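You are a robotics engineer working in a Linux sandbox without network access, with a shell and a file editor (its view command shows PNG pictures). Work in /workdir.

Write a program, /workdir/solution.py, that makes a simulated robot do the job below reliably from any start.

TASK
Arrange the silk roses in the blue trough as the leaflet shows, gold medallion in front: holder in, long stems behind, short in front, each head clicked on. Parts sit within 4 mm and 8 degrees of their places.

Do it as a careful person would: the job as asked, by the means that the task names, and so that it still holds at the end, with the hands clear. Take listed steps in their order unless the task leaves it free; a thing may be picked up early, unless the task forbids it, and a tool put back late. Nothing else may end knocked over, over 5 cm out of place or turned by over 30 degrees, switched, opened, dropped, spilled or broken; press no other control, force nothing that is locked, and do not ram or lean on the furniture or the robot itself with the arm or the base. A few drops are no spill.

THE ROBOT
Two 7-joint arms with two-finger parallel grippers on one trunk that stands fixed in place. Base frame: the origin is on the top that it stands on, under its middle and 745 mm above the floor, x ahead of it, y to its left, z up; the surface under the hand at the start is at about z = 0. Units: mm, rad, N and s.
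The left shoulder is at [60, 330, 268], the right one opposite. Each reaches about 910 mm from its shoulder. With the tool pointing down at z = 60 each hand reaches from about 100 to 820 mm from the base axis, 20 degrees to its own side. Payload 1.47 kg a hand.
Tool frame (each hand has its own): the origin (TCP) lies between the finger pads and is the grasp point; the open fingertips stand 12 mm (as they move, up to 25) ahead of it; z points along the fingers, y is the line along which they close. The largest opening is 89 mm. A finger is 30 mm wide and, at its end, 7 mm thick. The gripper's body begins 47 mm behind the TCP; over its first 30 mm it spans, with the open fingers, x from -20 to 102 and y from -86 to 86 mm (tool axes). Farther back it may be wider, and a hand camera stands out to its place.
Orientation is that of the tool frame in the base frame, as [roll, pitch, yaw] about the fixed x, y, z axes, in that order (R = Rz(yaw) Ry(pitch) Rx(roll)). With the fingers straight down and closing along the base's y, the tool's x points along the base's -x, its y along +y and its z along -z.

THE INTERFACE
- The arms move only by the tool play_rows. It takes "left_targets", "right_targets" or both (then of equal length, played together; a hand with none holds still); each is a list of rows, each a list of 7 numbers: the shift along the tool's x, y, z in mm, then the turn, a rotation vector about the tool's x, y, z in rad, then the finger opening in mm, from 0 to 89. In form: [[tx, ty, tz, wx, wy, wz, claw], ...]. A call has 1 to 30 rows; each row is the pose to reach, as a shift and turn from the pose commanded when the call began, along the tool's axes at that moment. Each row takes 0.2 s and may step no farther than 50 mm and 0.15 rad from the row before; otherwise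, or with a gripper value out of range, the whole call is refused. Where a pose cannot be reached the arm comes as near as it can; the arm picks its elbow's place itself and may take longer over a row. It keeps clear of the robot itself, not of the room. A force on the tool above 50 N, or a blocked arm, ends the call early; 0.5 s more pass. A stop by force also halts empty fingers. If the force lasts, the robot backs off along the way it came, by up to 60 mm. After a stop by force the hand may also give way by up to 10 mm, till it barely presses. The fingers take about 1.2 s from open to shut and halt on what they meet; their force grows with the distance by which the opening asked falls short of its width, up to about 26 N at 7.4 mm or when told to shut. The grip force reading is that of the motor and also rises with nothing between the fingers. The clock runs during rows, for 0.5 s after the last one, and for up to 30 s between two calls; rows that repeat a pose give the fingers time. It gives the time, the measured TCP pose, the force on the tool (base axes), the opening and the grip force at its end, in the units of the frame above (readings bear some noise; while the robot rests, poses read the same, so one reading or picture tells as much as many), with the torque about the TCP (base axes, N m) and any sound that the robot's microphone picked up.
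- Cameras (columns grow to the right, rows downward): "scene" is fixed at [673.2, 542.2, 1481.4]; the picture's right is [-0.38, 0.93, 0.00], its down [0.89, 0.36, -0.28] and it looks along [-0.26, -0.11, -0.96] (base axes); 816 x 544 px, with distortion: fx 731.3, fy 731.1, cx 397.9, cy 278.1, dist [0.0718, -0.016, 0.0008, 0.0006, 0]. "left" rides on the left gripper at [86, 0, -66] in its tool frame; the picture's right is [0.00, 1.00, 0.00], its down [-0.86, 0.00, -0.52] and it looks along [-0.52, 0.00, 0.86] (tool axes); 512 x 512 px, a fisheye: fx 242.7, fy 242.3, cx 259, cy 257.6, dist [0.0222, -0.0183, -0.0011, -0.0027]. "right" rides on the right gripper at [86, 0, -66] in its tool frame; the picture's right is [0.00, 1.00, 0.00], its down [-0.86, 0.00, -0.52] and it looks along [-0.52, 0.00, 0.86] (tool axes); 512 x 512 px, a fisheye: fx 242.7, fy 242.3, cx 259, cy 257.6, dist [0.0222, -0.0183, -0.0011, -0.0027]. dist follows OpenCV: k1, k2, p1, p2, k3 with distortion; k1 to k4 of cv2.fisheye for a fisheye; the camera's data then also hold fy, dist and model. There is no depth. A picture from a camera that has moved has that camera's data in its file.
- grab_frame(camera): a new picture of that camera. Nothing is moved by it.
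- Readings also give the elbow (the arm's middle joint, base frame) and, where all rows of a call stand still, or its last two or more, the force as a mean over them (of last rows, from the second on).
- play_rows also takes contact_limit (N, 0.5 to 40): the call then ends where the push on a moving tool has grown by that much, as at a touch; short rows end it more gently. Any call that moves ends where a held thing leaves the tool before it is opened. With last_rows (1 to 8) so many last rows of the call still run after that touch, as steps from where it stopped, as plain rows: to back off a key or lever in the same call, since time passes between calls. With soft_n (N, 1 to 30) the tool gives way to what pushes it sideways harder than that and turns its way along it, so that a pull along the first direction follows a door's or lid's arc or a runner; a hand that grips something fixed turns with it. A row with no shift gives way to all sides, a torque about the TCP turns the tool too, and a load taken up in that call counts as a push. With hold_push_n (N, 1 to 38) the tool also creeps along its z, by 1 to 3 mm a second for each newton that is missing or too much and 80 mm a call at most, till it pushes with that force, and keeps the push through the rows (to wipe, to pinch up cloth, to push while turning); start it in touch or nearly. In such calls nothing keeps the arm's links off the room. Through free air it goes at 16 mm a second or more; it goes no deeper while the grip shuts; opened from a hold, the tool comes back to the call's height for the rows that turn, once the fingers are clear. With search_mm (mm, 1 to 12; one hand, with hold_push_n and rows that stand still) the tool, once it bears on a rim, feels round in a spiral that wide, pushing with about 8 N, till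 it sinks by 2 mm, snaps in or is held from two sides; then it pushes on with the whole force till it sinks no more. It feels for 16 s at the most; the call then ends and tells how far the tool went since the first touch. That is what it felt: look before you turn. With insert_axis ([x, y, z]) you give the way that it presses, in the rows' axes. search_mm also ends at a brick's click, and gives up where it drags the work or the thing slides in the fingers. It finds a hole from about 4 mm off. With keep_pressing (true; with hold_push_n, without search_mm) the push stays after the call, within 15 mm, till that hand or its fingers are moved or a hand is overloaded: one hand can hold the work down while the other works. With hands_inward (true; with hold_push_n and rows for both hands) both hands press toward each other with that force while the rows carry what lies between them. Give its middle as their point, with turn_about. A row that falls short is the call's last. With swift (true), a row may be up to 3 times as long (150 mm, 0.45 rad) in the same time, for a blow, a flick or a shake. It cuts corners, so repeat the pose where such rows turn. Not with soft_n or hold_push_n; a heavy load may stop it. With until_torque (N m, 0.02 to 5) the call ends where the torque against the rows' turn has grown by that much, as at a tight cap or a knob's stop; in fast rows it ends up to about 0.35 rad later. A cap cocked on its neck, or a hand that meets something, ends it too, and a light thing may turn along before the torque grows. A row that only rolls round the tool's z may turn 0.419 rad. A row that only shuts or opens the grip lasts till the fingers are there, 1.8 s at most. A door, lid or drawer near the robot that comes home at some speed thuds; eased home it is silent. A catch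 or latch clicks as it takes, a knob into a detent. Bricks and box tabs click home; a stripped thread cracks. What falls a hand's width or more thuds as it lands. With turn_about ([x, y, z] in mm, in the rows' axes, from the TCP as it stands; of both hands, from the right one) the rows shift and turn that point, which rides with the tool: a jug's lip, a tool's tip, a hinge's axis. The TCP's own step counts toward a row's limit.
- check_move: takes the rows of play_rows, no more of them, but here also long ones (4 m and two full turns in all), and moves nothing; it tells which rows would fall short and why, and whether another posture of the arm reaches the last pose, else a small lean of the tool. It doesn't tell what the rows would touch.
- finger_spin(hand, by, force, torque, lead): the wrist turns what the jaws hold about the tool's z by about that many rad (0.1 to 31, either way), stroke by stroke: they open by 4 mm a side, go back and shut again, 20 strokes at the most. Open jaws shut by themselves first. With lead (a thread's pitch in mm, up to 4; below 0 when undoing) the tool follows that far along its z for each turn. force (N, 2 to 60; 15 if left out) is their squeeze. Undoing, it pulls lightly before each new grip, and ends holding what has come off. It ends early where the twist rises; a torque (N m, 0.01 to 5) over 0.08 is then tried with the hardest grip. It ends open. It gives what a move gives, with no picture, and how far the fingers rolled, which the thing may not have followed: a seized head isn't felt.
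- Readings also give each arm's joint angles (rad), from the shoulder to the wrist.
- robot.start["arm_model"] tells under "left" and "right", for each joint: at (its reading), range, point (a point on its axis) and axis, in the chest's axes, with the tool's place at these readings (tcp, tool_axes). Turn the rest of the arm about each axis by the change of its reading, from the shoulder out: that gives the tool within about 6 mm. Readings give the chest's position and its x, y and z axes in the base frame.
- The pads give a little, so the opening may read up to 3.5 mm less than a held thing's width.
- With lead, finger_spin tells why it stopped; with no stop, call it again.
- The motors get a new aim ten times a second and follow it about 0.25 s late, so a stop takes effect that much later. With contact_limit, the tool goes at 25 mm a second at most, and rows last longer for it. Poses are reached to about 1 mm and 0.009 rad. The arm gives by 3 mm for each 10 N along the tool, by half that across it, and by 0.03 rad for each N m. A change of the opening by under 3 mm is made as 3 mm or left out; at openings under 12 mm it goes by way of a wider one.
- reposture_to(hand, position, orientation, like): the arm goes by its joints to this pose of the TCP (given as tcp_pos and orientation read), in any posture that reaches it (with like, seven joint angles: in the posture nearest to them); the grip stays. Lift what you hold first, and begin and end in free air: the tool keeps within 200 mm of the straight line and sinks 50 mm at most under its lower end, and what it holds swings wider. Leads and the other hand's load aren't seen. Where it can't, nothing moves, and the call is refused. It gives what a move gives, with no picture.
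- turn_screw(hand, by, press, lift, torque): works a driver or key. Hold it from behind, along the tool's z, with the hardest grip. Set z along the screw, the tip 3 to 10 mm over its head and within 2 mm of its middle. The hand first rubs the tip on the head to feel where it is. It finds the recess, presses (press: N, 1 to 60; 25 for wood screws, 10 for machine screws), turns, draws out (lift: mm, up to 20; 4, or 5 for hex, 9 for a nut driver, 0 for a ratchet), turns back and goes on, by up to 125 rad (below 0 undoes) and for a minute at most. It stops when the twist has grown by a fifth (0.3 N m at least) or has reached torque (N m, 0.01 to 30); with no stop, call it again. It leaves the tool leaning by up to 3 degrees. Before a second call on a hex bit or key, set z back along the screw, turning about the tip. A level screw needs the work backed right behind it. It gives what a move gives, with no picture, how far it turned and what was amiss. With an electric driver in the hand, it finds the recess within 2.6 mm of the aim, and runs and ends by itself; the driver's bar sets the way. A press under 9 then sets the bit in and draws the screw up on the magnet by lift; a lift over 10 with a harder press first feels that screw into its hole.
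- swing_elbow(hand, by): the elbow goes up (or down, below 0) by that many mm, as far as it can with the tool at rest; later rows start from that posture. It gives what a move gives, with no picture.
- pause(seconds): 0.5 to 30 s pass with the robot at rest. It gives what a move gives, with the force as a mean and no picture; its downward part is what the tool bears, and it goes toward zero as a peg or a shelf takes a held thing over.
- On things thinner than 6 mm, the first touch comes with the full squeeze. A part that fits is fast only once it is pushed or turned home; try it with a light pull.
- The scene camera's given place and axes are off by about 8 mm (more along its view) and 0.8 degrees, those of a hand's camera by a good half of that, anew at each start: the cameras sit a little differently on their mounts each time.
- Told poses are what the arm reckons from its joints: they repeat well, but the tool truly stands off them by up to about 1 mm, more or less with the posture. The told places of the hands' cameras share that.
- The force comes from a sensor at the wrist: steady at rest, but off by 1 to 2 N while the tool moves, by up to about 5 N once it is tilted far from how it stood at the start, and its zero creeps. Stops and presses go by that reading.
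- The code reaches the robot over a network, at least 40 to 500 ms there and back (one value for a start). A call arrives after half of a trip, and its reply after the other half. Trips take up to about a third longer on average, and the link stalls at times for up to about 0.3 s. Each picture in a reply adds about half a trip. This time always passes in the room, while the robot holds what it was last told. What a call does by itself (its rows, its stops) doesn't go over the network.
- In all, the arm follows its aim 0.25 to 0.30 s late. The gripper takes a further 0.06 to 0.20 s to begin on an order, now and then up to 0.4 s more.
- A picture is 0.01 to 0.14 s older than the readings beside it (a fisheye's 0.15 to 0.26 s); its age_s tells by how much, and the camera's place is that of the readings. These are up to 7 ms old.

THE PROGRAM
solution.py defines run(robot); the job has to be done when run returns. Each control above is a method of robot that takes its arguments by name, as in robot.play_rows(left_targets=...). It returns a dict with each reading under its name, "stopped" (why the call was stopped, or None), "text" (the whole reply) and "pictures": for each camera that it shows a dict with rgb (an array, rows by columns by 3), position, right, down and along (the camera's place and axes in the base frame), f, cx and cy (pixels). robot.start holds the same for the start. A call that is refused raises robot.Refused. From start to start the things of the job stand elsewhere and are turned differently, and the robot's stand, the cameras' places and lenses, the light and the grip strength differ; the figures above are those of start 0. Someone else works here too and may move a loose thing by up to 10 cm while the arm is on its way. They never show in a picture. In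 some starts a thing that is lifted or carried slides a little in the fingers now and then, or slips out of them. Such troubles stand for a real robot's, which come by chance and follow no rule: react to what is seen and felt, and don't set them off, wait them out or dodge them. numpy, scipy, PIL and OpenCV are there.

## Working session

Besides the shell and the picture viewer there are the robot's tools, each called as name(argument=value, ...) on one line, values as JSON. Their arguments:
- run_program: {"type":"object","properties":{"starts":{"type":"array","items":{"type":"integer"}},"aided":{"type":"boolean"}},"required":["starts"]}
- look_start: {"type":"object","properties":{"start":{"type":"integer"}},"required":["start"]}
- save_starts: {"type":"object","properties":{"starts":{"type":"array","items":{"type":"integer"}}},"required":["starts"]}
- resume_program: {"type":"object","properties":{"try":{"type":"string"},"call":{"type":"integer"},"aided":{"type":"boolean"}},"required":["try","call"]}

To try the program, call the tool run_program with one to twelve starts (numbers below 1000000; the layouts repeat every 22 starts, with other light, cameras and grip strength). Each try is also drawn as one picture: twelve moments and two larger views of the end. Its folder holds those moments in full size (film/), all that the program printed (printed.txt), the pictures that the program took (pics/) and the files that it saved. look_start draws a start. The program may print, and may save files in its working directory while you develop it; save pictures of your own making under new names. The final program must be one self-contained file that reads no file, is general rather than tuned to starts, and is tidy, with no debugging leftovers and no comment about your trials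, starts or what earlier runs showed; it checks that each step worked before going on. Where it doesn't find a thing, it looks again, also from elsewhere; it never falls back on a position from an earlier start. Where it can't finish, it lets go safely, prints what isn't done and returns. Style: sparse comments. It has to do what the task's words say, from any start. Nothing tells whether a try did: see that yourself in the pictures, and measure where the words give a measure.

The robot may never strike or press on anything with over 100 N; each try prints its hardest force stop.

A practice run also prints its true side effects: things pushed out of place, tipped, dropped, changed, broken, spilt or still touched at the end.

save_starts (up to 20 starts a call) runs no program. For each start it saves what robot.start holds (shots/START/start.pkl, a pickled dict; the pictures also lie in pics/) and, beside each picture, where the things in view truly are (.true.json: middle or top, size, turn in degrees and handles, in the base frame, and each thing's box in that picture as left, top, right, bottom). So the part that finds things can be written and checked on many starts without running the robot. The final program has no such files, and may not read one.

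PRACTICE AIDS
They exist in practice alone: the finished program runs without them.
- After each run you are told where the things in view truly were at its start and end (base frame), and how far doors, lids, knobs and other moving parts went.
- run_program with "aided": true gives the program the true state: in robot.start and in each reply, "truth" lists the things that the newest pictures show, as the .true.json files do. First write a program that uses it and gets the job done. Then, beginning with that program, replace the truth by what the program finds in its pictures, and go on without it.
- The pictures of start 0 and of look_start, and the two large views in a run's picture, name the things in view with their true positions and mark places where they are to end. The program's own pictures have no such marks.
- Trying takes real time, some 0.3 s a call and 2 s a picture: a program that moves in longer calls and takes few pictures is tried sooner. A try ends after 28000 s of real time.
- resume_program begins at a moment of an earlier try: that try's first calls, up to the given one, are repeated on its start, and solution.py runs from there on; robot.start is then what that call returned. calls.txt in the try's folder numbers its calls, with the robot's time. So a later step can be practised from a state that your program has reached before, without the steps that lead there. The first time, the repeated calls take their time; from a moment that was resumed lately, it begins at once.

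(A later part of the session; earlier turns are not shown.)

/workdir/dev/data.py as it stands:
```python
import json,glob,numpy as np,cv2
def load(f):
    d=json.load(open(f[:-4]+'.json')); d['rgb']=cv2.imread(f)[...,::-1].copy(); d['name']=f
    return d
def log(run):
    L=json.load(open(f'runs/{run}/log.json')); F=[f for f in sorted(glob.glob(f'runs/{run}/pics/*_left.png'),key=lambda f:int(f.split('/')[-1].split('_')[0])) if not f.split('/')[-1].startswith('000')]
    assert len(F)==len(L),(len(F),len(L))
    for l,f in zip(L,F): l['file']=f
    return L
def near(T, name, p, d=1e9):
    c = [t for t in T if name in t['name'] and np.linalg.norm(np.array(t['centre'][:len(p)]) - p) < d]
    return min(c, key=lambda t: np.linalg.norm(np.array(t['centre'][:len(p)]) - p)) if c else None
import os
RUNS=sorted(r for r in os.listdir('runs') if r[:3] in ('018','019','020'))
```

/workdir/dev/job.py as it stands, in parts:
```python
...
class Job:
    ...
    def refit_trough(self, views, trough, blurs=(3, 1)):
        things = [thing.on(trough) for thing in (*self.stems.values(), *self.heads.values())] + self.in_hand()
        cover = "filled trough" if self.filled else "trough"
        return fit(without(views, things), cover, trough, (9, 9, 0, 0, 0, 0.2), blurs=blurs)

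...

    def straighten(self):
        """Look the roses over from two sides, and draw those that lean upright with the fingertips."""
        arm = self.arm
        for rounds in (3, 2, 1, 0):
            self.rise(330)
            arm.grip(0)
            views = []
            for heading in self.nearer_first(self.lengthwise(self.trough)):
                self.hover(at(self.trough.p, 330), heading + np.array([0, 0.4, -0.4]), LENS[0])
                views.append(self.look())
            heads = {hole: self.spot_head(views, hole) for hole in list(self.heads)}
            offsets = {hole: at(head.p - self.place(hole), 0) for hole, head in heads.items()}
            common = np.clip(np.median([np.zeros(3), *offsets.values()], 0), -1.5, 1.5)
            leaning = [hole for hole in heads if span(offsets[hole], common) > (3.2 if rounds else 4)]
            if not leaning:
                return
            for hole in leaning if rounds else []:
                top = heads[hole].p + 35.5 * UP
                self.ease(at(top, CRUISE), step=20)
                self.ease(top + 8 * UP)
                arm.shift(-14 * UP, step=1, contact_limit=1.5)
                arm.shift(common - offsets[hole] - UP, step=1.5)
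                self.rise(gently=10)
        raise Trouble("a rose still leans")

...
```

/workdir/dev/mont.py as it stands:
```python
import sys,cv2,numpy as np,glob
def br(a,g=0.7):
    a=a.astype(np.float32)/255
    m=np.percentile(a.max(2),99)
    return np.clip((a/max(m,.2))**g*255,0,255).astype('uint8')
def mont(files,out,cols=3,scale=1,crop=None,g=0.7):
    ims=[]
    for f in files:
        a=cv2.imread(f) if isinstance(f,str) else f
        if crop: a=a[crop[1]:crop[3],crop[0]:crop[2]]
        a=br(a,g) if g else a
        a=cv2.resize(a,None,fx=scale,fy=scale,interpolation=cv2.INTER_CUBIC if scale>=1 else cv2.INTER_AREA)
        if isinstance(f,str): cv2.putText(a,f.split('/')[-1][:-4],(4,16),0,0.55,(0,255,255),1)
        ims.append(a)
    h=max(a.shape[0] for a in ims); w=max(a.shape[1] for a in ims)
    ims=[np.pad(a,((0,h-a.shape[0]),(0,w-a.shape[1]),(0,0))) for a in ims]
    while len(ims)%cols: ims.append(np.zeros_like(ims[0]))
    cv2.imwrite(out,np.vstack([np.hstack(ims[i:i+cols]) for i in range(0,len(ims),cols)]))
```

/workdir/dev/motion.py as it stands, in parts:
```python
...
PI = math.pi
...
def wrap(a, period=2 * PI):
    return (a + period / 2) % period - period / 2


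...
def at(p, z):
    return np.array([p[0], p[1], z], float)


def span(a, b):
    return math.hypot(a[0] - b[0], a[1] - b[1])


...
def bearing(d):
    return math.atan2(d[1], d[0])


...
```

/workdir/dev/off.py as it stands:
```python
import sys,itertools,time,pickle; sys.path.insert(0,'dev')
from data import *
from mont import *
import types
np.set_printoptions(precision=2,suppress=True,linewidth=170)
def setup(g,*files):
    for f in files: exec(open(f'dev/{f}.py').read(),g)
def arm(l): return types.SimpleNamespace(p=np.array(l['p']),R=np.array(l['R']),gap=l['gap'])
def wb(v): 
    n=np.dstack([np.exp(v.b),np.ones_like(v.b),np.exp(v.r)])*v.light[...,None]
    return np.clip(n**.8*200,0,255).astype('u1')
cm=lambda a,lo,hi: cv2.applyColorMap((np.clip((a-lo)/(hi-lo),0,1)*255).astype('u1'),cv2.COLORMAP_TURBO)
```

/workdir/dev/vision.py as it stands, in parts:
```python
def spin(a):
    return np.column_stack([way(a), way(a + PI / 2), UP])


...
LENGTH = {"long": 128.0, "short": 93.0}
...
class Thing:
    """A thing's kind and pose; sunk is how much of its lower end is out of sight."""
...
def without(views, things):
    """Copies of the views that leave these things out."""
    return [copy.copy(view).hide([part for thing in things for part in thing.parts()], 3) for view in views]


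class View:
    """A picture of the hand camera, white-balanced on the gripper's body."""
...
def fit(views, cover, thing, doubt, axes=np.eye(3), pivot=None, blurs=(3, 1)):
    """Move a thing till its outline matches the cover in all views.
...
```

run_program(starts=[432,434,438,429,428,418,427,436], aided=true)

```text
start 432: the program ran to its end; ended at 813 s after 440 calls; force stops 0; side effects: none; picture: runs/046_start432/film.png
truly, at the start (base frame, mm): blue flower trough middle [311.0, 327.0, 47.0], turned 91.0 degrees; green stem holder middle [456.0, 330.0, 43.0], turned 91.0 degrees; long rose stem middle [281.0, -20.0, 22.0], turned 55.0 degrees; long rose stem middle [291.0, 72.0, 73.0], turned -179.0 degrees; long rose stem middle [289.0, 147.0, 73.0], turned -179.0 degrees; short rose stem middle [422.0, 0.0, 56.0], turned -179.0 degrees; short rose stem middle [421.0, 74.0, 56.0], turned -179.0 degrees; short rose stem middle [419.0, 149.0, 56.0], turned -179.0 degrees; white silk rose middle [411.0, 586.0, 42.0], turned 91.0 degrees; red silk rose middle [292.0, 502.0, 42.0], turned 91.0 degrees; white silk rose middle [289.0, 666.0, 42.0], turned 91.0 degrees; pink silk rose middle [412.0, 504.0, 42.0], turned 91.0 degrees; yellow silk rose middle [409.0, 668.0, 42.0], turned 91.0 degrees; pink silk rose middle [291.0, 584.0, 42.0], turned 91.0 degrees; brown work board middle [356.0, 328.0, 16.0], turned 91.0 degrees
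truly, at the end (base frame, mm): blue flower trough middle [311.0, 327.0, 47.0], turned 91.0 degrees; green stem holder middle [310.0, 328.0, 70.0], turned 91.0 degrees; long rose stem middle [282.0, 261.0, 108.0], turned -89.0 degrees; long rose stem middle [282.0, 393.0, 108.0], turned 91.0 degrees; long rose stem middle [281.0, 327.0, 108.0], turned 90.0 degrees; short rose stem middle [339.0, 262.0, 91.0], turned 90.0 degrees; short rose stem middle [338.0, 394.0, 91.0], turned 92.0 degrees; short rose stem middle [337.0, 329.0, 91.0], turned 90.0 degrees; white silk rose middle [282.0, 261.0, 185.0], turned 92.0 degrees; red silk rose middle [281.0, 327.0, 185.0], turned 91.0 degrees; white silk rose middle [282.0, 393.0, 185.0], turned 92.0 degrees; pink silk rose middle [339.0, 262.0, 150.0], turned 91.0 degrees; yellow silk rose middle [337.0, 329.0, 150.0], turned 91.0 degrees; pink silk rose middle [338.0, 394.0, 150.0], turned 92.0 degrees; brown work board middle [356.0, 328.0, 16.0], turned 91.0 degrees

start 434: the program ran to its end; ended at 861 s after 495 calls; force stops 0; side effects: none; picture: runs/046_start434/film.png
truly, at the start (base frame, mm): blue flower trough middle [300.0, 312.0, 47.0], turned 90.0 degrees; green stem holder middle [445.0, 312.0, 43.0], turned 90.0 degrees; long rose stem middle [276.0, -19.0, 73.0], turned -180.0 degrees; long rose stem middle [276.0, 56.0, 73.0], turned -180.0 degrees; long rose stem middle [275.0, 131.0, 73.0], turned -180.0 degrees; short rose stem middle [471.0, -80.0, 11.0], turned 58.0 degrees; short rose stem middle [406.0, 57.0, 56.0], turned -180.0 degrees; short rose stem middle [405.0, 132.0, 56.0], turned -180.0 degrees; white silk rose middle [404.0, 569.0, 42.0], turned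 90.0 degrees; red silk rose middle [284.0, 486.0, 42.0], turned 90.0 degrees; white silk rose middle [283.0, 650.0, 42.0], turned 90.0 degrees; pink silk rose middle [404.0, 487.0, 42.0], turned 90.0 degrees; yellow silk rose middle [403.0, 651.0, 42.0], turned 90.0 degrees; pink silk rose middle [284.0, 568.0, 42.0], turned 90.0 degrees; rose leaflet middle [22.0, 658.0, 133.0], turned 97.0 degrees; brown work board middle [345.0, 312.0, 16.0], turned 90.0 degrees
truly, at the end (base frame, mm): blue flower trough middle [300.0, 312.0, 47.0], turned 90.0 degrees; green stem holder middle [299.0, 312.0, 70.0], turned 90.0 degrees; long rose stem middle [273.0, 247.0, 108.0], turned 90.0 degrees; long rose stem middle [270.0, 378.0, 108.0], turned 90.0 degrees; long rose stem middle [271.0, 312.0, 108.0], turned 91.0 degrees; short rose stem middle [328.0, 247.0, 91.0], turned -87.0 degrees; short rose stem middle [327.0, 378.0, 91.0], turned 91.0 degrees; short rose stem middle [328.0, 313.0, 91.0], turned 91.0 degrees; white silk rose middle [273.0, 247.0, 185.0], turned 91.0 degrees; red silk rose middle [271.0, 312.0, 185.0], turned 91.0 degrees; white silk rose middle [270.0, 378.0, 185.0], turned 91.0 degrees; pink silk rose middle [328.0, 247.0, 150.0], turned 91.0 degrees; yellow silk rose middle [328.0, 313.0, 150.0], turned 91.0 degrees; pink silk rose middle [327.0, 378.0, 150.0], turned 91.0 degrees; brown work board middle [345.0, 312.0, 16.0], turned 90.0 degrees
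white head: the head has moved

start 438: the program ran to its end; ended at 805 s after 498 calls; force stops 0; side effects: none; picture: runs/046_start438/film.png
truly, at the start (base frame, mm): blue flower trough middle [388.0, 239.0, 47.0], turned 46.0 degrees; green stem holder middle [492.0, 138.0, 43.0], turned 46.0 degrees; long rose stem middle [140.0, 21.0, 73.0], turned 136.0 degrees; long rose stem middle [192.0, 74.0, 73.0], turned 136.0 degrees; long rose stem middle [245.0, 128.0, 73.0], turned 136.0 degrees; short rose stem middle [233.0, -70.0, 56.0], turned 136.0 degrees; short rose stem middle [285.0, -17.0, 56.0], turned 136.0 degrees; short rose stem middle [338.0, 37.0, 56.0], turned 136.0 degrees; white silk rose middle [643.0, 349.0, 42.0], turned 46.0 degrees; red silk rose middle [500.0, 375.0, 42.0], turned 46.0 degrees; white silk rose middle [615.0, 492.0, 42.0], turned 46.0 degrees; pink silk rose middle [586.0, 291.0, 42.0], turned 46.0 degrees; yellow silk rose middle [701.0, 408.0, 42.0], turned 46.0 degrees; pink silk rose middle [558.0, 433.0, 42.0], turned 46.0 degrees; brown work board middle [421.0, 208.0, 16.0], turned 46.0 degrees; rose leaflet middle [334.0, 631.0, 133.0], turned 56.0 degrees
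truly, at the end (base frame, mm): blue flower trough middle [388.0, 239.0, 47.0], turned 46.0 degrees; green stem holder middle [387.0, 239.0, 70.0], turned 45.0 degrees; long rose stem middle [321.0, 212.0, 108.0], turned 46.0 degrees; long rose stem middle [413.0, 307.0, 108.0], turned 46.0 degrees; long rose stem middle [368.0, 259.0, 108.0], turned 46.0 degrees; short rose stem middle [361.0, 173.0, 91.0], turned 46.0 degrees; short rose stem middle [454.0, 267.0, 91.0], turned 46.0 degrees; short rose stem middle [407.0, 220.0, 91.0], turned 45.0 degrees; white silk rose middle [321.0, 212.0, 185.0], turned 46.0 degrees; red silk rose middle [368.0, 259.0, 185.0], turned 45.0 degrees; white silk rose middle [413.0, 307.0, 185.0], turned 34.0 degrees; pink silk rose middle [361.0, 173.0, 150.0], turned 45.0 degrees; yellow silk rose middle [407.0, 220.0, 150.0], turned 55.0 degrees; pink silk rose middle [454.0, 267.0, 150.0], turned 45.0 degrees; brown work board middle [421.0, 208.0, 16.0], turned 46.0 degrees; rose leaflet middle [334.0, 631.0, 133.0], turned 56.0 degrees
holder: the hand touched something

start 429: the program ran to its end; ended at 715 s after 449 calls; force stops 0; side effects: none; picture: runs/046_start429/film.png
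truly, at the start (base frame, mm): blue flower trough middle [263.0, 199.0, 47.0], turned -61.0 degrees; green stem holder middle [418.0, 238.0, 43.0], turned 91.0 degrees; long rose stem middle [254.0, -95.0, 73.0], turned -179.0 degrees; long rose stem middle [253.0, -20.0, 73.0], turned -179.0 degrees; long rose stem middle [252.0, 55.0, 73.0], turned -179.0 degrees; short rose stem middle [384.0, -92.0, 56.0], turned -179.0 degrees; short rose stem middle [383.0, -17.0, 56.0], turned -179.0 degrees; short rose stem middle [382.0, 58.0, 56.0], turned -179.0 degrees; white silk rose middle [373.0, 495.0, 42.0], turned 91.0 degrees; red silk rose middle [255.0, 410.0, 42.0], turned 91.0 degrees; white silk rose middle [252.0, 574.0, 42.0], turned 91.0 degrees; pink silk rose middle [375.0, 413.0, 42.0], turned 91.0 degrees; yellow silk rose middle [372.0, 577.0, 42.0], turned 91.0 degrees; pink silk rose middle [253.0, 492.0, 42.0], turned 91.0 degrees; brown work board middle [318.0, 237.0, 16.0], turned 91.0 degrees
truly, at the end (base frame, mm): blue flower trough middle [263.0, 198.0, 47.0], turned -61.0 degrees; green stem holder middle [262.0, 199.0, 70.0], turned 118.0 degrees; long rose stem middle [255.0, 270.0, 108.0], turned -63.0 degrees; long rose stem middle [317.0, 154.0, 108.0], turned -63.0 degrees; long rose stem middle [286.0, 211.0, 108.0], turned -63.0 degrees; short rose stem middle [206.0, 243.0, 91.0], turned -62.0 degrees; short rose stem middle [267.0, 128.0, 91.0], turned -61.0 degrees; short rose stem middle [237.0, 186.0, 91.0], turned -62.0 degrees; white silk rose middle [255.0, 270.0, 185.0], turned -61.0 degrees; red silk rose middle [286.0, 211.0, 185.0], turned -60.0 degrees; white silk rose middle [317.0, 154.0, 185.0], turned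 -60.0 degrees; pink silk rose middle [206.0, 243.0, 150.0], turned -21.0 degrees; yellow silk rose middle [237.0, 186.0, 150.0], turned 119.0 degrees; pink silk rose middle [267.0, 128.0, 150.0], turned 119.0 degrees; brown work board middle [318.0, 237.0, 16.0], turned 91.0 degrees

start 428: the program ran to its end; ended at 947 s after 533 calls; force stops 0; side effects: none; picture: runs/046_start428/film.png
truly, at the start (base frame, mm): blue flower trough middle [257.0, 328.0, 47.0], turned -75.0 degrees; green stem holder middle [421.0, 311.0, 43.0], turned 92.0 degrees; long rose stem middle [262.0, -25.0, 73.0], turned -178.0 degrees; long rose stem middle [260.0, 50.0, 73.0], turned -178.0 degrees; long rose stem middle [257.0, 125.0, 73.0], turned -178.0 degrees; short rose stem middle [392.0, -20.0, 56.0], turned -178.0 degrees; short rose stem middle [390.0, 54.0, 56.0], turned -178.0 degrees; short rose stem middle [387.0, 129.0, 56.0], turned -178.0 degrees; white silk rose middle [372.0, 566.0, 42.0], turned 92.0 degrees; red silk rose middle [255.0, 480.0, 42.0], turned 92.0 degrees; white silk rose middle [249.0, 644.0, 42.0], turned 92.0 degrees; pink silk rose middle [375.0, 484.0, 42.0], turned 92.0 degrees; yellow silk rose middle [369.0, 648.0, 42.0], turned 92.0 degrees; pink silk rose middle [252.0, 562.0, 42.0], turned 92.0 degrees; rose leaflet middle [24.0, 654.0, 133.0], turned 90.0 degrees; brown work board middle [321.0, 307.0, 16.0], turned 92.0 degrees
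truly, at the end (base frame, mm): blue flower trough middle [257.0, 328.0, 47.0], turned -75.0 degrees; green stem holder middle [255.0, 329.0, 70.0], turned 105.0 degrees; long rose stem middle [266.0, 399.0, 108.0], turned -70.0 degrees; long rose stem middle [299.0, 273.0, 108.0], turned -69.0 degrees; long rose stem middle [282.0, 336.0, 108.0], turned -70.0 degrees; short rose stem middle [247.0, 257.0, 91.0], turned -71.0 degrees; white silk rose middle [265.0, 399.0, 185.0], turned -76.0 degrees; red silk rose middle [282.0, 336.0, 185.0], turned -76.0 degrees; white silk rose middle [299.0, 273.0, 185.0], turned -76.0 degrees; pink silk rose middle [210.0, 385.0, 150.0], turned -88.0 degrees; yellow silk rose middle [228.0, 322.0, 150.0], turned -75.0 degrees; pink silk rose middle [246.0, 258.0, 150.0], turned -76.0 degrees; brown work board middle [321.0, 307.0, 16.0], turned 92.0 degrees; rose leaflet middle [24.0, 654.0, 133.0], turned 90.0 degrees

start 418: the program ran to its end; ended at 900 s after 506 calls; force stops 0; side effects: none; picture: runs/046_start418/film.png
truly, at the start (base frame, mm): blue flower trough middle [280.0, 357.0, 47.0], turned 123.0 degrees; green stem holder middle [439.0, 349.0, 43.0], turned 93.0 degrees; long rose stem middle [286.0, 11.0, 73.0], turned -177.0 degrees; long rose stem middle [282.0, 86.0, 73.0], turned -177.0 degrees; long rose stem middle [279.0, 161.0, 73.0], turned -177.0 degrees; short rose stem middle [416.0, 17.0, 56.0], turned -177.0 degrees; short rose stem middle [412.0, 92.0, 56.0], turned -177.0 degrees; short rose stem middle [408.0, 167.0, 56.0], turned -177.0 degrees; white silk rose middle [386.0, 604.0, 42.0], turned 93.0 degrees; red silk rose middle [270.0, 516.0, 42.0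], turned 93.0 degrees; white silk rose middle [262.0, 679.0, 42.0], turned 93.0 degrees; pink silk rose middle [390.0, 522.0, 42.0], turned 93.0 degrees; yellow silk rose middle [382.0, 686.0, 42.0], turned 93.0 degrees; pink silk rose middle [266.0, 598.0, 42.0], turned 93.0 degrees; rose leaflet middle [-14.0, 673.0, 133.0], turned 87.0 degrees; brown work board middle [339.0, 344.0, 16.0], turned 93.0 degrees
truly, at the end (base frame, mm): blue flower trough middle [280.0, 357.0, 47.0], turned 123.0 degrees; green stem holder middle [280.0, 358.0, 70.0], turned 124.0 degrees; long rose stem middle [293.0, 286.0, 108.0], turned 125.0 degrees; long rose stem middle [220.0, 397.0, 108.0], turned 124.0 degrees; long rose stem middle [257.0, 342.0, 108.0], turned 124.0 degrees; short rose stem middle [340.0, 319.0, 91.0], turned 124.0 degrees; short rose stem middle [266.0, 427.0, 91.0], turned 124.0 degrees; short rose stem middle [303.0, 373.0, 91.0], turned 124.0 degrees; white silk rose middle [293.0, 286.0, 185.0], turned 124.0 degrees; red silk rose middle [257.0, 342.0, 185.0], turned 124.0 degrees; white silk rose middle [220.0, 397.0, 185.0], turned 124.0 degrees; pink silk rose middle [340.0, 319.0, 150.0], turned 124.0 degrees; yellow silk rose middle [303.0, 373.0, 150.0], turned 125.0 degrees; pink silk rose middle [266.0, 427.0, 150.0], turned 130.0 degrees; brown work board middle [339.0, 344.0, 16.0], turned 93.0 degrees; rose leaflet middle [-14.0, 673.0, 133.0], turned 87.0 degrees

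start 427: the program ran to its end; ended at 743 s after 444 calls; force stops 0; side effects: none; picture: runs/046_start427/film.png
truly, at the start (base frame, mm): blue flower trough middle [303.0, 331.0, 47.0], turned 87.0 degrees; green stem holder middle [448.0, 323.0, 43.0], turned 87.0 degrees; long rose stem middle [260.0, 3.0, 73.0], turned 177.0 degrees; long rose stem middle [264.0, 77.0, 73.0], turned 177.0 degrees; long rose stem middle [268.0, 152.0, 73.0], turned 177.0 degrees; short rose stem middle [370.0, -21.0, 56.0], turned -40.0 degrees; short rose stem middle [394.0, 70.0, 56.0], turned 177.0 degrees; short rose stem middle [396.0, 161.0, 56.0], turned 15.0 degrees; white silk rose middle [422.0, 582.0, 42.0], turned 87.0 degrees; red silk rose middle [298.0, 506.0, 42.0], turned 87.0 degrees; white silk rose middle [307.0, 670.0, 42.0], turned 87.0 degrees; pink silk rose middle [418.0, 500.0, 42.0], turned 87.0 degrees; yellow silk rose middle [427.0, 663.0, 42.0], turned 87.0 degrees; pink silk rose middle [302.0, 588.0, 42.0], turned 87.0 degrees; rose leaflet middle [-47.0, 619.0, 133.0], turned 87.0 degrees
truly, at the end (base frame, mm): blue flower trough middle [303.0, 331.0, 47.0], turned 87.0 degrees; green stem holder middle [303.0, 331.0, 70.0], turned 87.0 degrees; long rose stem middle [271.0, 267.0, 108.0], turned 87.0 degrees; long rose stem middle [278.0, 399.0, 108.0], turned 87.0 degrees; short rose stem middle [327.0, 264.0, 91.0], turned 87.0 degrees; short rose stem middle [335.0, 396.0, 91.0], turned 86.0 degrees; white silk rose middle [271.0, 267.0, 185.0], turned 88.0 degrees; red silk rose middle [275.0, 333.0, 185.0], turned 88.0 degrees; white silk rose middle [278.0, 399.0, 185.0], turned 95.0 degrees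; pink silk rose middle [327.0, 264.0, 150.0], turned 87.0 degrees; yellow silk rose middle [331.0, 330.0, 150.0], turned 88.0 degrees; pink silk rose middle [335.0, 396.0, 150.0], turned 87.0 degrees; brown work board middle [348.0, 328.0, 16.0], turned 87.0 degrees

start 436: the program ran to its end; ended at 772 s after 514 calls; force stops 0; side effects: none; picture: runs/046_start436/film.png
truly, at the start (base frame, mm): blue flower trough middle [351.0, 300.0, 47.0], turned 90.0 degrees; green stem holder middle [496.0, 300.0, 43.0], turned 90.0 degrees; long rose stem middle [327.0, -30.0, 73.0], turned -180.0 degrees; long rose stem middle [327.0, 45.0, 73.0], turned -180.0 degrees; long rose stem middle [327.0, 120.0, 73.0], turned -180.0 degrees; short rose stem middle [440.0, -48.0, 56.0], turned -15.0 degrees; short rose stem middle [457.0, 45.0, 56.0], turned -180.0 degrees; short rose stem middle [457.0, 120.0, 56.0], turned -180.0 degrees; white silk rose middle [456.0, 557.0, 42.0], turned 90.0 degrees; red silk rose middle [336.0, 475.0, 42.0], turned 90.0 degrees; white silk rose middle [336.0, 639.0, 42.0], turned 90.0 degrees; pink silk rose middle [456.0, 475.0, 42.0], turned 90.0 degrees; yellow silk rose middle [456.0, 639.0, 42.0], turned 90.0 degrees; pink silk rose middle [336.0, 557.0, 42.0], turned 90.0 degrees; brown work board middle [396.0, 300.0, 16.0], turned 90.0 degrees; rose leaflet middle [16.0, 625.0, 133.0], turned 89.0 degrees
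truly, at the end (base frame, mm): blue flower trough middle [351.0, 300.0, 47.0], turned 90.0 degrees; green stem holder middle [349.0, 298.0, 70.0], turned 90.0 degrees; long rose stem middle [322.0, 233.0, 108.0], turned 90.0 degrees; long rose stem middle [321.0, 364.0, 108.0], turned 91.0 degrees; long rose stem middle [321.0, 299.0, 108.0], turned 91.0 degrees; short rose stem middle [378.0, 233.0, 91.0], turned 91.0 degrees; short rose stem middle [378.0, 365.0, 91.0], turned 90.0 degrees; short rose stem middle [377.0, 299.0, 91.0], turned 90.0 degrees; white silk rose middle [322.0, 233.0, 185.0], turned 90.0 degrees; red silk rose middle [321.0, 299.0, 185.0], turned 90.0 degrees; white silk rose middle [321.0, 364.0, 185.0], turned 91.0 degrees; pink silk rose middle [378.0, 233.0, 150.0], turned 90.0 degrees; yellow silk rose middle [377.0, 299.0, 150.0], turned 90.0 degrees; pink silk rose middle [378.0, 365.0, 150.0], turned 90.0 degrees; brown work board middle [396.0, 300.0, 16.0], turned 90.0 degrees
```

```bash
cd /workdir && python dev/final.py 046_start432 046_start434 046_start438 046_start429 046_start428 046_start418 046_start427 046_start436; python - <<'EOF'
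import json,numpy as np
for run in ('046_start438','046_start428','046_start427'):
    L=json.load(open(f'/workdir/runs/{run}/log.json'))
    print(run)
    for l in L:
        if l['tag'].startswith(('track<approach','pick_head','crown')) and l['t']>400:
            T=[t for t in l['truth'] if 'silk' in t['name']]
            if not T: continue
            t=min(T,key=lambda t:np.linalg.norm(np.array(t['centre'][:2])-l['p'][:2]))
            if l['tag'].startswith('track') and not l['held']: continue
            if l['tag'].startswith('pick_head') and l['p'][2]>120: continue
            print(round(l['t']),l['tag'][:9],'yaw %.0f'%np.degrees(l['yaw']),l['gap'],t['name'][:6],t['centre'],t['yaw'])
EOF
```

```text
046_start432 holder 1.4 | 2.2 1.3 2.1 2.5 0.5 0.5 | 2.2 1.3 2.1 2.5 0.5 0.5
046_start434 holder 1.0 | 1.4 1.0 1.0 1.0 2.0 1.0 | 1.4 1.0 1.0 1.0 2.0 1.0
046_start438 holder 1.0 | 1.4 1.6 0.6 1.2 1.3 0.0 | 1.4 1.6 0.6 1.2/y9 1.3/y-12 0.0
046_start429 holder 1.4 | 0.9 1.0 1.6 2.2 2.5 3.7 | 0.9 1.0/y40 1.6 2.2 2.5 3.7
046_start428 holder 2.2 | 1.0/y5 2.9 2.2/y5 2.3 2.6/y6 0.0 | 2.0 2.9/y-13 2.2 2.3 2.6 1.4
046_start418 holder 1.0 | 0.7 2.2 0.5 0.9 0.6 1.7 | 0.7 2.2 0.5 0.9 0.6 1.7/y7
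046_start427 holder 0.0 | 0.7 0.6 0.5 0.5 0.8 0.8 | 0.7 0.6 0.5 0.5 0.8/y8 0.8
046_start436 holder 2.8 | 1.4 1.4 2.2 2.2 2.8 1.4 | 1.4 1.4 2.2 2.2 2.8 1.4
046_start438
416 track<app yaw 66 8.0 red si [500.0, 375.0, 42.0] 46.0
458 track<app yaw 66 8.0 red si [500.0, 375.0, 42.0] 46.0
510 pick_head yaw 46 70.0 pink s [586.0, 291.0, 42.0] 46.0
529 track<app yaw 46 48.4 pink s [362.0, 172.0, 260.0] 45.0
544 crown<<la yaw 46 63.6 pink s [361.0, 172.0, 150.0] 45.0
566 pick_head yaw 46 69.6 yellow [701.0, 408.0, 42.0] 46.0
586 track<app yaw 46 47.6 yellow [406.0, 220.0, 261.0] 55.0
603 crown<<la yaw 45 64.0 yellow [407.0, 220.0, 150.0] 55.0
615 pick_head yaw 46 70.0 pink s [558.0, 433.0, 42.0] 46.0
625 track<app yaw 46 48.4 pink s [453.0, 265.0, 260.0] 45.0
642 crown<<la yaw 46 63.6 pink s [454.0, 267.0, 150.0] 45.0
663 pick_head yaw 46 69.6 white  [643.0, 349.0, 42.0] 46.0
688 track<app yaw 46 48.4 white  [319.0, 211.0, 261.0] 46.0
702 crown<<la yaw 46 63.6 white  [321.0, 212.0, 185.0] 46.0
715 pick_head yaw 46 69.6 red si [500.0, 375.0, 42.0] 46.0
725 track<app yaw 46 48.4 red si [366.0, 258.0, 260.0] 45.0
739 crown<<la yaw 46 63.6 red si [368.0, 259.0, 185.0] 45.0
759 pick_head yaw 46 69.6 white  [615.0, 492.0, 42.0] 46.0
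779 track<app yaw 46 47.6 white  [413.0, 307.0, 261.0] 34.0
793 crown<<la yaw 46 63.6 white  [413.0, 307.0, 185.0] 34.0
046_start428
442 track<app yaw -55 8.0 red si [255.0, 480.0, 42.0] 92.0
514 track<app yaw -55 8.0 red si [255.0, 480.0, 42.0] 92.0
575 pick_head yaw 92 70.0 pink s [375.0, 484.0, 42.0] 92.0
592 track<app yaw -75 47.2 pink s [210.0, 387.0, 261.0] -89.0
611 crown<<la yaw -75 63.5 pink s [210.0, 385.0, 150.0] -89.0
627 pick_head yaw 92 69.5 yellow [369.0, 648.0, 42.0] 92.0
644 track<app yaw -76 48.5 yellow [228.0, 321.0, 259.0] -75.0
661 crown<<la yaw -76 64.0 yellow [227.0, 322.0, 150.0] -76.0
678 pick_head yaw 92 70.0 pink s [252.0, 562.0, 42.0] 92.0
693 track<app yaw -75 48.5 pink s [246.0, 258.0, 259.0] -75.0
707 crown<<la yaw -75 64.0 pink s [248.0, 258.0, 150.0] -76.0
724 pick_head yaw 92 70.0 white  [372.0, 566.0, 42.0] 92.0
742 track<app yaw -75 48.5 white  [265.0, 402.0, 259.0] -75.0
757 crown<<la yaw -75 64.0 white  [266.0, 400.0, 185.0] -75.0
773 pick_head yaw 92 69.5 red si [255.0, 480.0, 42.0] 92.0
787 track<app yaw -75 48.5 red si [283.0, 333.0, 260.0] -75.0
809 crown<<la yaw -75 64.0 red si [282.0, 336.0, 185.0] -76.0
826 pick_head yaw 92 69.5 white  [249.0, 644.0, 42.0] 92.0
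874 track<app yaw -75 48.5 white  [299.0, 272.0, 258.0] -76.0
913 crown<<la yaw -75 64.0 white  [300.0, 273.0, 185.0] -76.0
046_start427
442 track<app yaw 107 8.1 red si [298.0, 506.0, 42.0] 87.0
495 pick_head yaw 86 70.3 pink s [418.0, 500.0, 42.0] 87.0
508 track<app yaw 87 48.4 pink s [327.0, 262.0, 259.0] 87.0
525 crown<<la yaw 87 63.6 pink s [326.0, 263.0, 150.0] 87.0
539 pick_head yaw 86 69.7 yellow [427.0, 663.0, 42.0] 87.0
552 track<app yaw 87 48.4 yellow [330.0, 327.0, 260.0] 88.0
568 crown<<la yaw 87 63.6 yellow [331.0, 329.0, 150.0] 87.0
583 pick_head yaw 86 69.7 pink s [302.0, 588.0, 42.0] 87.0
597 track<app yaw 87 48.4 pink s [335.0, 394.0, 260.0] 87.0
613 crown<<la yaw 87 63.6 pink s [335.0, 395.0, 150.0] 87.0
627 pick_head yaw 86 69.7 white  [422.0, 582.0, 42.0] 87.0
640 track<app yaw 87 48.4 white  [270.0, 265.0, 260.0] 87.0
655 crown<<la yaw 87 63.6 white  [271.0, 267.0, 185.0] 87.0
667 pick_head yaw 86 69.7 red si [298.0, 506.0, 42.0] 87.0
677 track<app yaw 87 48.4 red si [274.0, 333.0, 259.0] 87.0
691 crown<<la yaw 87 63.6 red si [276.0, 333.0, 185.0] 87.0
704 pick_head yaw 86 69.7 white  [307.0, 670.0, 42.0] 87.0
717 track<app yaw 87 48.4 white  [279.0, 397.0, 259.0] 87.0
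732 crown<<la yaw 87 64.4 white  [278.0, 399.0, 185.0] 95.0
```

View /workdir/runs/046_start429/film.png

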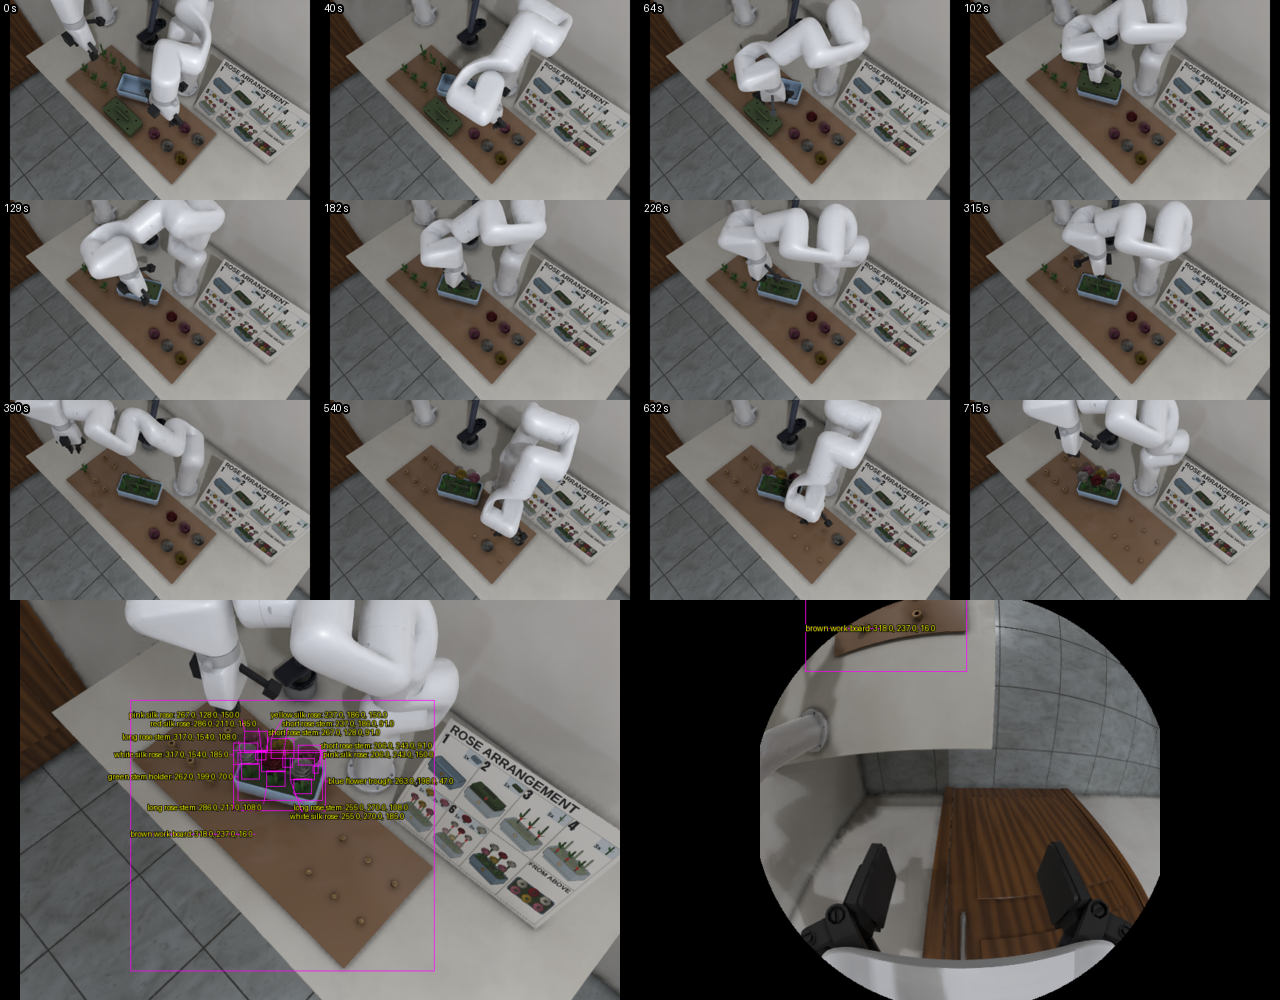

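```bash
cd /workdir && cat dev/final.py; for d in runs/046_* runs/040_*; do echo -n "$d "; awk '/put_holder/{exit} /fit refit_trough/{l=$0} END{print l}' $d/dbg.txt | sed 's/.*err/err/'; done; python dev/final.py $(ls runs | grep ^040)
```

```text
import sys,json,numpy as np
for run in sys.argv[1:]:
    try: T=json.load(open(f'runs/{run}/log.json'))[-1]['truth']
    except Exception as e: print(run,e); continue
    tr=[t for t in T if 'trough' in t['name']][0]; a=np.radians(tr['yaw']); R=np.array([[np.cos(a),np.sin(a)],[-np.sin(a),np.cos(a)]])
    loc=lambda t:R@(np.array(t['centre'][:2])-tr['centre'][:2]); out=[]; 
    h=[t for t in T if 'holder' in t['name']][0]; out.append('holder %.1f'%np.linalg.norm(loc(h)))
    for key in ('rose stem','silk'):
        e=[]
        for x in (-66,0,66):
            for y in (28,-28):
                c=[t for t in T if key in t['name'] and np.linalg.norm(loc(t)-[x,y])<15]
                if not c: e.append('--'); continue
                t=c[0]; z={('rose stem',28):108,('rose stem',-28):91,('silk',28):185,('silk',-28):150}[key,y]
                col={(0,28):'red',(0,-28):'yellow'}.get((x,y),'white' if y>0 else 'pink') if key=='silk' else ('long' if y>0 else 'short')
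                dy=(t['yaw']-tr['yaw']+90)%180-90
                e.append('%.1f'%np.linalg.norm(loc(t)-[x,y])+('/t%d'%t['tilt'] if t['tilt'] else '')+('/y%d'%dy if abs(dy)>4 else '')+('/Z%d'%(t['centre'][2]-z) if abs(t['centre'][2]-z)>1 else '')+('' if col in t['name'] else '/WRONG'))
        out.append(' '.join(e))
    print(run,' | '.join(out))
runs/046_start418 err [ 0.35 -0.49 -0.  ] yaw 0.4 tilt 0.0/0
runs/046_start427 err [ 0.3  -1.19  0.  ] yaw -0.3 tilt 0.0/0
runs/046_start428 err [-0.79  1.36 -0.  ] yaw 0.0 tilt 0.0/0
runs/046_start429 err [-0.34 -0.27  0.  ] yaw -0.3 tilt 0.0/0
runs/046_start432 err [-0.09 -0.    0.  ] yaw 0.0 tilt 0.0/0
runs/046_start434 err [ 0.69 -0.49 -0.  ] yaw 0.4 tilt 0.0/0
runs/046_start436 err [ 0.94 -1.97 -0.  ] yaw 0.0 tilt 0.0/0
runs/046_start438 err [-0.51  0.11 -0.  ] yaw -0.3 tilt 0.0/0
runs/040_start16 err [ 2.34 -0.77 -0.  ] yaw 0.3 tilt 0.0/0
runs/040_start19 err [ 0.83 -0.09 -0.  ] yaw -0.1 tilt 0.0/0
runs/040_start20 err [ 0.34  0.12 -0.  ] yaw -0.5 tilt 0.0/0
runs/040_start319 err [-0.19 -1.16  0.  ] yaw -0.5 tilt 0.0/0
runs/040_start330 err [-0.29  0.44  0.  ] yaw 0.4 tilt 0.0/0
runs/040_start4 err [-0.32  0.2   0.  ] yaw -0.6 tilt 0.0/0
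runs/040_start42 err [-0.37  0.04 -0.  ] yaw -0.5 tilt 0.0/0
runs/040_start64 err [-1.09  0.35 -0.  ] yaw -0.8 tilt 0.0/0
040_start16 holder 1.4 | 1.4 1.4 0.0 1.0 1.0 1.0 | 1.4 1.4 0.0 1.0/y-12 1.0 1.0
040_start19 holder 1.4 | 2.0 2.0 2.5 2.1 1.6 1.7 | 2.0/y-9 2.0/y-10 2.5/y-10 2.1/y-9 1.6 1.7
040_start20 holder 0.0 | 0.0 1.3 0.6 1.2 1.0 1.0 | 0.0 1.3 0.6 1.2 1.0 1.0
040_start319 holder 2.8 | 2.0 1.3 3.0 2.9 3.8 2.3 | 2.0 1.3 3.0 2.9 3.8 2.3
040_start330 holder 1.0 | 0.6 1.2 1.3 1.7 0.6 1.6 | 0.6 1.2 1.3 1.7 0.6 1.6/y12
040_start4 holder 2.0 | 2.9 2.9 3.0 3.0 3.2 2.2 | 2.9 2.9/y12 3.0 3.0 3.2 2.2
040_start42 holder 0.0 | 1.0 1.6 1.2 1.6 1.3 1.0 | 1.0/y-13 1.6 1.2/y-10 1.6/y-11 1.3/y-8 1.0
040_start64 holder 0.0 | 2.3 1.6 1.6 1.2 2.3 1.4 | 2.3/y-10 1.6/y-8 1.6 1.2 2.3 1.4
```

```bash
cd /workdir && cat > dev/z3.py <<'EOF'
import sys,json,numpy as np
H=np.array([[x,y] for x in (-66,0,66) for y in (-28,28)],float)
for run in sys.argv[1:]:
    L=json.load(open(f'runs/{run}/log.json')); print(run); last=None
    for l in L:
        T=l['truth']; tr=[t for t in T if 'trough' in t['name']]; h=[t for t in T if 'holder' in t['name']]
        if not tr or not h or abs(h[0]['centre'][2]-70)>1: continue
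        tr,h=tr[0],h[0]
        s=(np.array(h['centre'][:2])-tr['centre'][:2]).tolist(),(h['yaw']-tr['yaw']+90)%180-90,tr['centre'][:2],tr['yaw']
        if s!=last: print('  ',round(l['t']),l['tag'][:22].ljust(22),len(l['placed']),s)
        last=s
EOF
python dev/z3.py 046_start429 046_start436 040_start319 040_start4 046_start428; python - <<'EOF'
import json
L=json.load(open('/workdir/runs/046_start429/log.json')); print(L[-1]['truth'][:3])
EOF
```

```text
046_start429
   116 track<approach         0 ([0.0, 0.0], 0.0, [263.0, 199.0], -61.0)
   187 check_stem<plant       1 ([0.0, 1.0], 0.0, [263.0, 199.0], -61.0)
   236 check_stem<plant       2 ([0.0, 0.0], 0.0, [263.0, 199.0], -61.0)
   383 check_stem<plant       5 ([0.0, 0.0], -1.0, [263.0, 199.0], -61.0)
   569 crown<<lambda>         9 ([-1.0, 0.0], -1.0, [263.0, 199.0], -61.0)
   705 crown<<lambda>         12 ([-1.0, 1.0], -1.0, [263.0, 198.0], -61.0)
046_start436
   124 track<approach         0 ([1.0, -2.0], 0.0, [351.0, 300.0], 90.0)
   182 check_stem<plant       1 ([0.0, -2.0], 0.0, [351.0, 300.0], 90.0)
   240 check_stem<plant       2 ([-1.0, -2.0], 0.0, [351.0, 300.0], 90.0)
   314 sight<g                2 ([-1.0, -1.0], 0.0, [351.0, 300.0], 90.0)
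   329 check_stem<plant       3 ([-1.0, 0.0], 0.0, [351.0, 300.0], 90.0)
   411 check_stem<plant       5 ([-1.0, -1.0], 0.0, [351.0, 300.0], 90.0)
   476 check_stem<plant       6 ([0.0, -2.0], 0.0, [351.0, 300.0], 90.0)
   651 crown<<lambda>         10 ([1.0, -2.0], 0.0, [351.0, 300.0], 90.0)
   687 crown<<lambda>         11 ([-2.0, -2.0], 0.0, [351.0, 300.0], 90.0)
040_start319
   118 track<approach         0 ([0.0, 0.0], -1.0, [263.0, 199.0], -61.0)
   260 check_stem<plant       2 ([-1.0, -1.0], -1.0, [263.0, 199.0], -61.0)
   571 crown<<lambda>         7 ([1.0, 0.0], -1.0, [263.0, 199.0], -61.0)
   611 crown<<lambda>         8 ([0.0, -1.0], -1.0, [263.0, 199.0], -61.0)
   648 crown<<lambda>         9 ([1.0, 0.0], -1.0, [263.0, 199.0], -61.0)
   695 crown<<lambda>         10 ([0.0, 0.0], 0.0, [263.0, 199.0], -61.0)
   758 crown<<lambda>         11 ([-2.0, -2.0], 0.0, [263.0, 199.0], -61.0)
040_start4
   114 track<approach         0 ([1.0, 1.0], -1.0, [257.0, 279.0], 91.0)
   178 check_stem<plant       1 ([0.0, 1.0], -1.0, [257.0, 279.0], 91.0)
   189 check_stem<plant       1 ([-1.0, 0.0], -1.0, [257.0, 279.0], 91.0)
   246 check_stem<plant       2 ([-1.0, 1.0], -1.0, [257.0, 279.0], 91.0)
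   366 check_stem<plant       4 ([0.0, 0.0], -1.0, [257.0, 279.0], 91.0)
   542 crown<<lambda>         7 ([1.0, 0.0], -1.0, [257.0, 279.0], 91.0)
   582 crown<<lambda>         8 ([2.0, 0.0], 0.0, [257.0, 279.0], 91.0)
   620 crown<<lambda>         9 ([1.0, 0.0], 0.0, [257.0, 279.0], 91.0)
   694 crown<<lambda>         11 ([2.0, 0.0], 0.0, [257.0, 279.0], 91.0)
046_start428
   125 track<approach         0 ([0.0, 2.0], 0.0, [257.0, 328.0], -75.0)
   194 check_stem<plant       1 ([0.0, 0.0], 0.0, [257.0, 328.0], -75.0)
   210 check_stem<plant       1 ([-1.0, 0.0], 0.0, [257.0, 328.0], -75.0)
   351 check_stem<plant       3 ([-1.0, 1.0], 0.0, [257.0, 328.0], -75.0)
   398 check_stem<plant       4 ([-1.0, 0.0], 0.0, [257.0, 328.0], -75.0)
   415 check_stem<plant       4 ([-2.0, 0.0], 0.0, [257.0, 328.0], -75.0)
   469 check_stem<plant       5 ([-1.0, 1.0], 0.0, [257.0, 328.0], -75.0)
   611 crown<<lambda>         7 ([-2.0, 1.0], 0.0, [257.0, 328.0], -75.0)
   707 crown<<lambda>         9 ([-1.0, 1.0], 1.0, [257.0, 328.0], -75.0)
   809 crown<<lambda>         11 ([-1.0, 1.0], 0.0, [257.0, 328.0], -75.0)
   874 track<approach         11 ([-2.0, 1.0], 0.0, [257.0, 328.0], -75.0)
[{'name': 'blue flower trough', 'centre': [263.0, 198.0, 47.0], 'size': [210.0, 105.0, 76.0], 'yaw': -61.0, 'tilt': 0, 'foot_top_z': [9.0, 85.0]}, {'name': 'green stem holder', 'centre': [262.0, 199.0, 70.0], 'size': [194.0, 89.0, 68.0], 'yaw': 118.0, 'tilt': 0, 'foot_top_z': [36.0, 104.0]}, {'name': 'long rose stem', 'centre': [255.0, 270.0, 108.0], 'size': [45.0, 20.0, 128.0], 'yaw': -63.0, 'tilt': 0, 'foot_top_z': [44.0, 172.0]}]
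```

```bash
cd /workdir && cat > dev/z4.py <<'EOF'
from off import *
import glob
setup(globals(),'motion','vision','job')
E=[]
for d in sorted(glob.glob('runs/046_*')+glob.glob('runs/040_*')):
    run=d.split('/')[1]; L=log(run); S=[l for l in L if l['tag'].startswith('straighten')][-2:]
    if len(S)<2: continue
    vs=[View(load(l['file']),arm(l),np.array(l['mount'])) for l in S]
    placed=[Thing(k,p,np.array(R)) for k,p,R in S[0]['placed']]
    heads=[t for t in placed if t.kind not in LENGTH]
    T=S[0]['truth']+S[1]['truth']; tr=[t for t in T if 'trough' in t['name']][0]
    mid=np.mean([h.p for h in heads],0); ax=heads[2].p-heads[0].p
    trough=Thing('trough',at(mid,0),spin(bearing(ax)))
    seen=[fit(without(vs,[o for o in heads if o is not h]),h.kind,h,(4,4,0,0,0,0)) for h in heads]
    he=np.array([h.p[:2]-min((t['centre'] for t in T if 'silk' in t['name']),key=lambda c:span(c,h.p))[:2] for h in seen])
    t2=fit(without(vs,placed),'filled trough',trough,(9,9,0,0,0,0.2))
    ye=lambda t:math.degrees(wrap(t.yaw-math.radians(tr['yaw']),PI))
    r=np.array([h.p[:2]-mid[:2] for h in seen]); hy=math.degrees((r[:,0]*he[:,1]-r[:,1]*he[:,0]).sum()/(r**2).sum())
    print(run.ljust(13),'old',trough.p[:2]-tr['centre'][:2],'%.1f'%ye(trough),'new',t2.p[:2]-tr['centre'][:2],'%.1f'%ye(t2),'s%.2f'%t2.share,'heads',he.mean(0),'%.1f'%hy,he.std(0))
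    E.append([trough.p[:2]-tr['centre'][:2],t2.p[:2]-tr['centre'][:2],he.mean(0),trough.p[:2]-tr['centre'][:2]-he.mean(0),t2.p[:2]-tr['centre'][:2]-he.mean(0)])
print(np.sqrt((np.array(E)**2).mean(0)))
EOF
python dev/z4.py
```

```text
040_start16   old [ 1.34 -0.77] 0.3 new [ 1.49 -4.16] 0.6 s0.99 heads [ 1.54 -0.1 ] -0.1 [0.43 0.32]
040_start19   old [ 0.83 -0.09] -0.1 new [ 0.41 -1.87] 0.0 s0.99 heads [-0.   -0.14] -0.4 [0.45 0.54]
040_start20   old [-0.66  0.12] -0.5 new [-1.94  0.01] -0.5 s0.99 heads [-0.81  0.16] -0.1 [0.42 0.31]
040_start319  old [-0.19 -1.16] -0.5 new [-1.97  2.47] -0.5 s0.98 heads [-0.77 -0.47] -0.4 [0.66 0.29]
040_start330  old [-0.29  0.44] 0.4 new [-0.91  0.12] -0.0 s0.99 heads [-1.13  0.24] -0.1 [0.23 0.62]
040_start4    old [-0.32  0.2 ] -0.6 new [-0.    3.22] -0.4 s0.98 heads [-0.35 -0.16] -0.1 [0.5  0.33]
040_start42   old [-0.37  0.04] -0.5 new [-1.23 -1.41] -0.5 s0.99 heads [-1.04 -0.63] -0.2 [0.56 0.58]
040_start64   old [-2.37  2.28] -1.1 new [-1.45  1.42] -0.6 s0.99 heads [-1.5  0.9] -0.1 [0.42 0.32]
046_start418  old [ 0.35 -0.49] 0.4 new [-0.02 -0.94] -0.0 s0.99 heads [ 0.48 -0.74] -0.0 [0.29 0.54]
046_start427  old [ 0.3  -1.19] -0.3 new [ 0.12 -0.32] -0.2 s0.99 heads [-0.28 -0.84] -0.2 [0.36 0.3 ]
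046_start428  old [-0.79  1.36] 0.0 new [-2.69  6.65] 0.1 s0.98 heads [-1.24  0.73] -0.4 [0.62 0.43]
046_start429  old [-0.34  0.73] -0.3 new [ 1.3 -2. ] -0.4 s0.98 heads [-0.72 -0.39] -0.4 [0.55 0.5 ]
046_start432  old [-0.09 -0.  ] 0.0 new [-0.23  2.43] 0.0 s0.99 heads [0.03 0.09] 0.0 [0.3  0.46]
046_start434  old [ 0.69 -0.49] 0.4 new [0.74 0.77] 0.1 s0.99 heads [ 0.74 -0.4 ] -0.2 [0.84 0.4 ]
046_start436  old [ 0.94 -1.97] 0.0 new [ 1.34 -3.41] 0.0 s0.99 heads [ 0.79 -0.61] 0.2 [0.49 0.24]
046_start438  old [-0.27  0.09] -0.2 new [-2.12 -1.77] -0.3 s0.99 heads [-0.86  0.  ] 0.2 [0.49 0.58]
[[0.84 0.99]
 [1.38 2.64]
 [0.89 0.5 ]
 [0.51 0.67]
 [0.85 2.45]]
```

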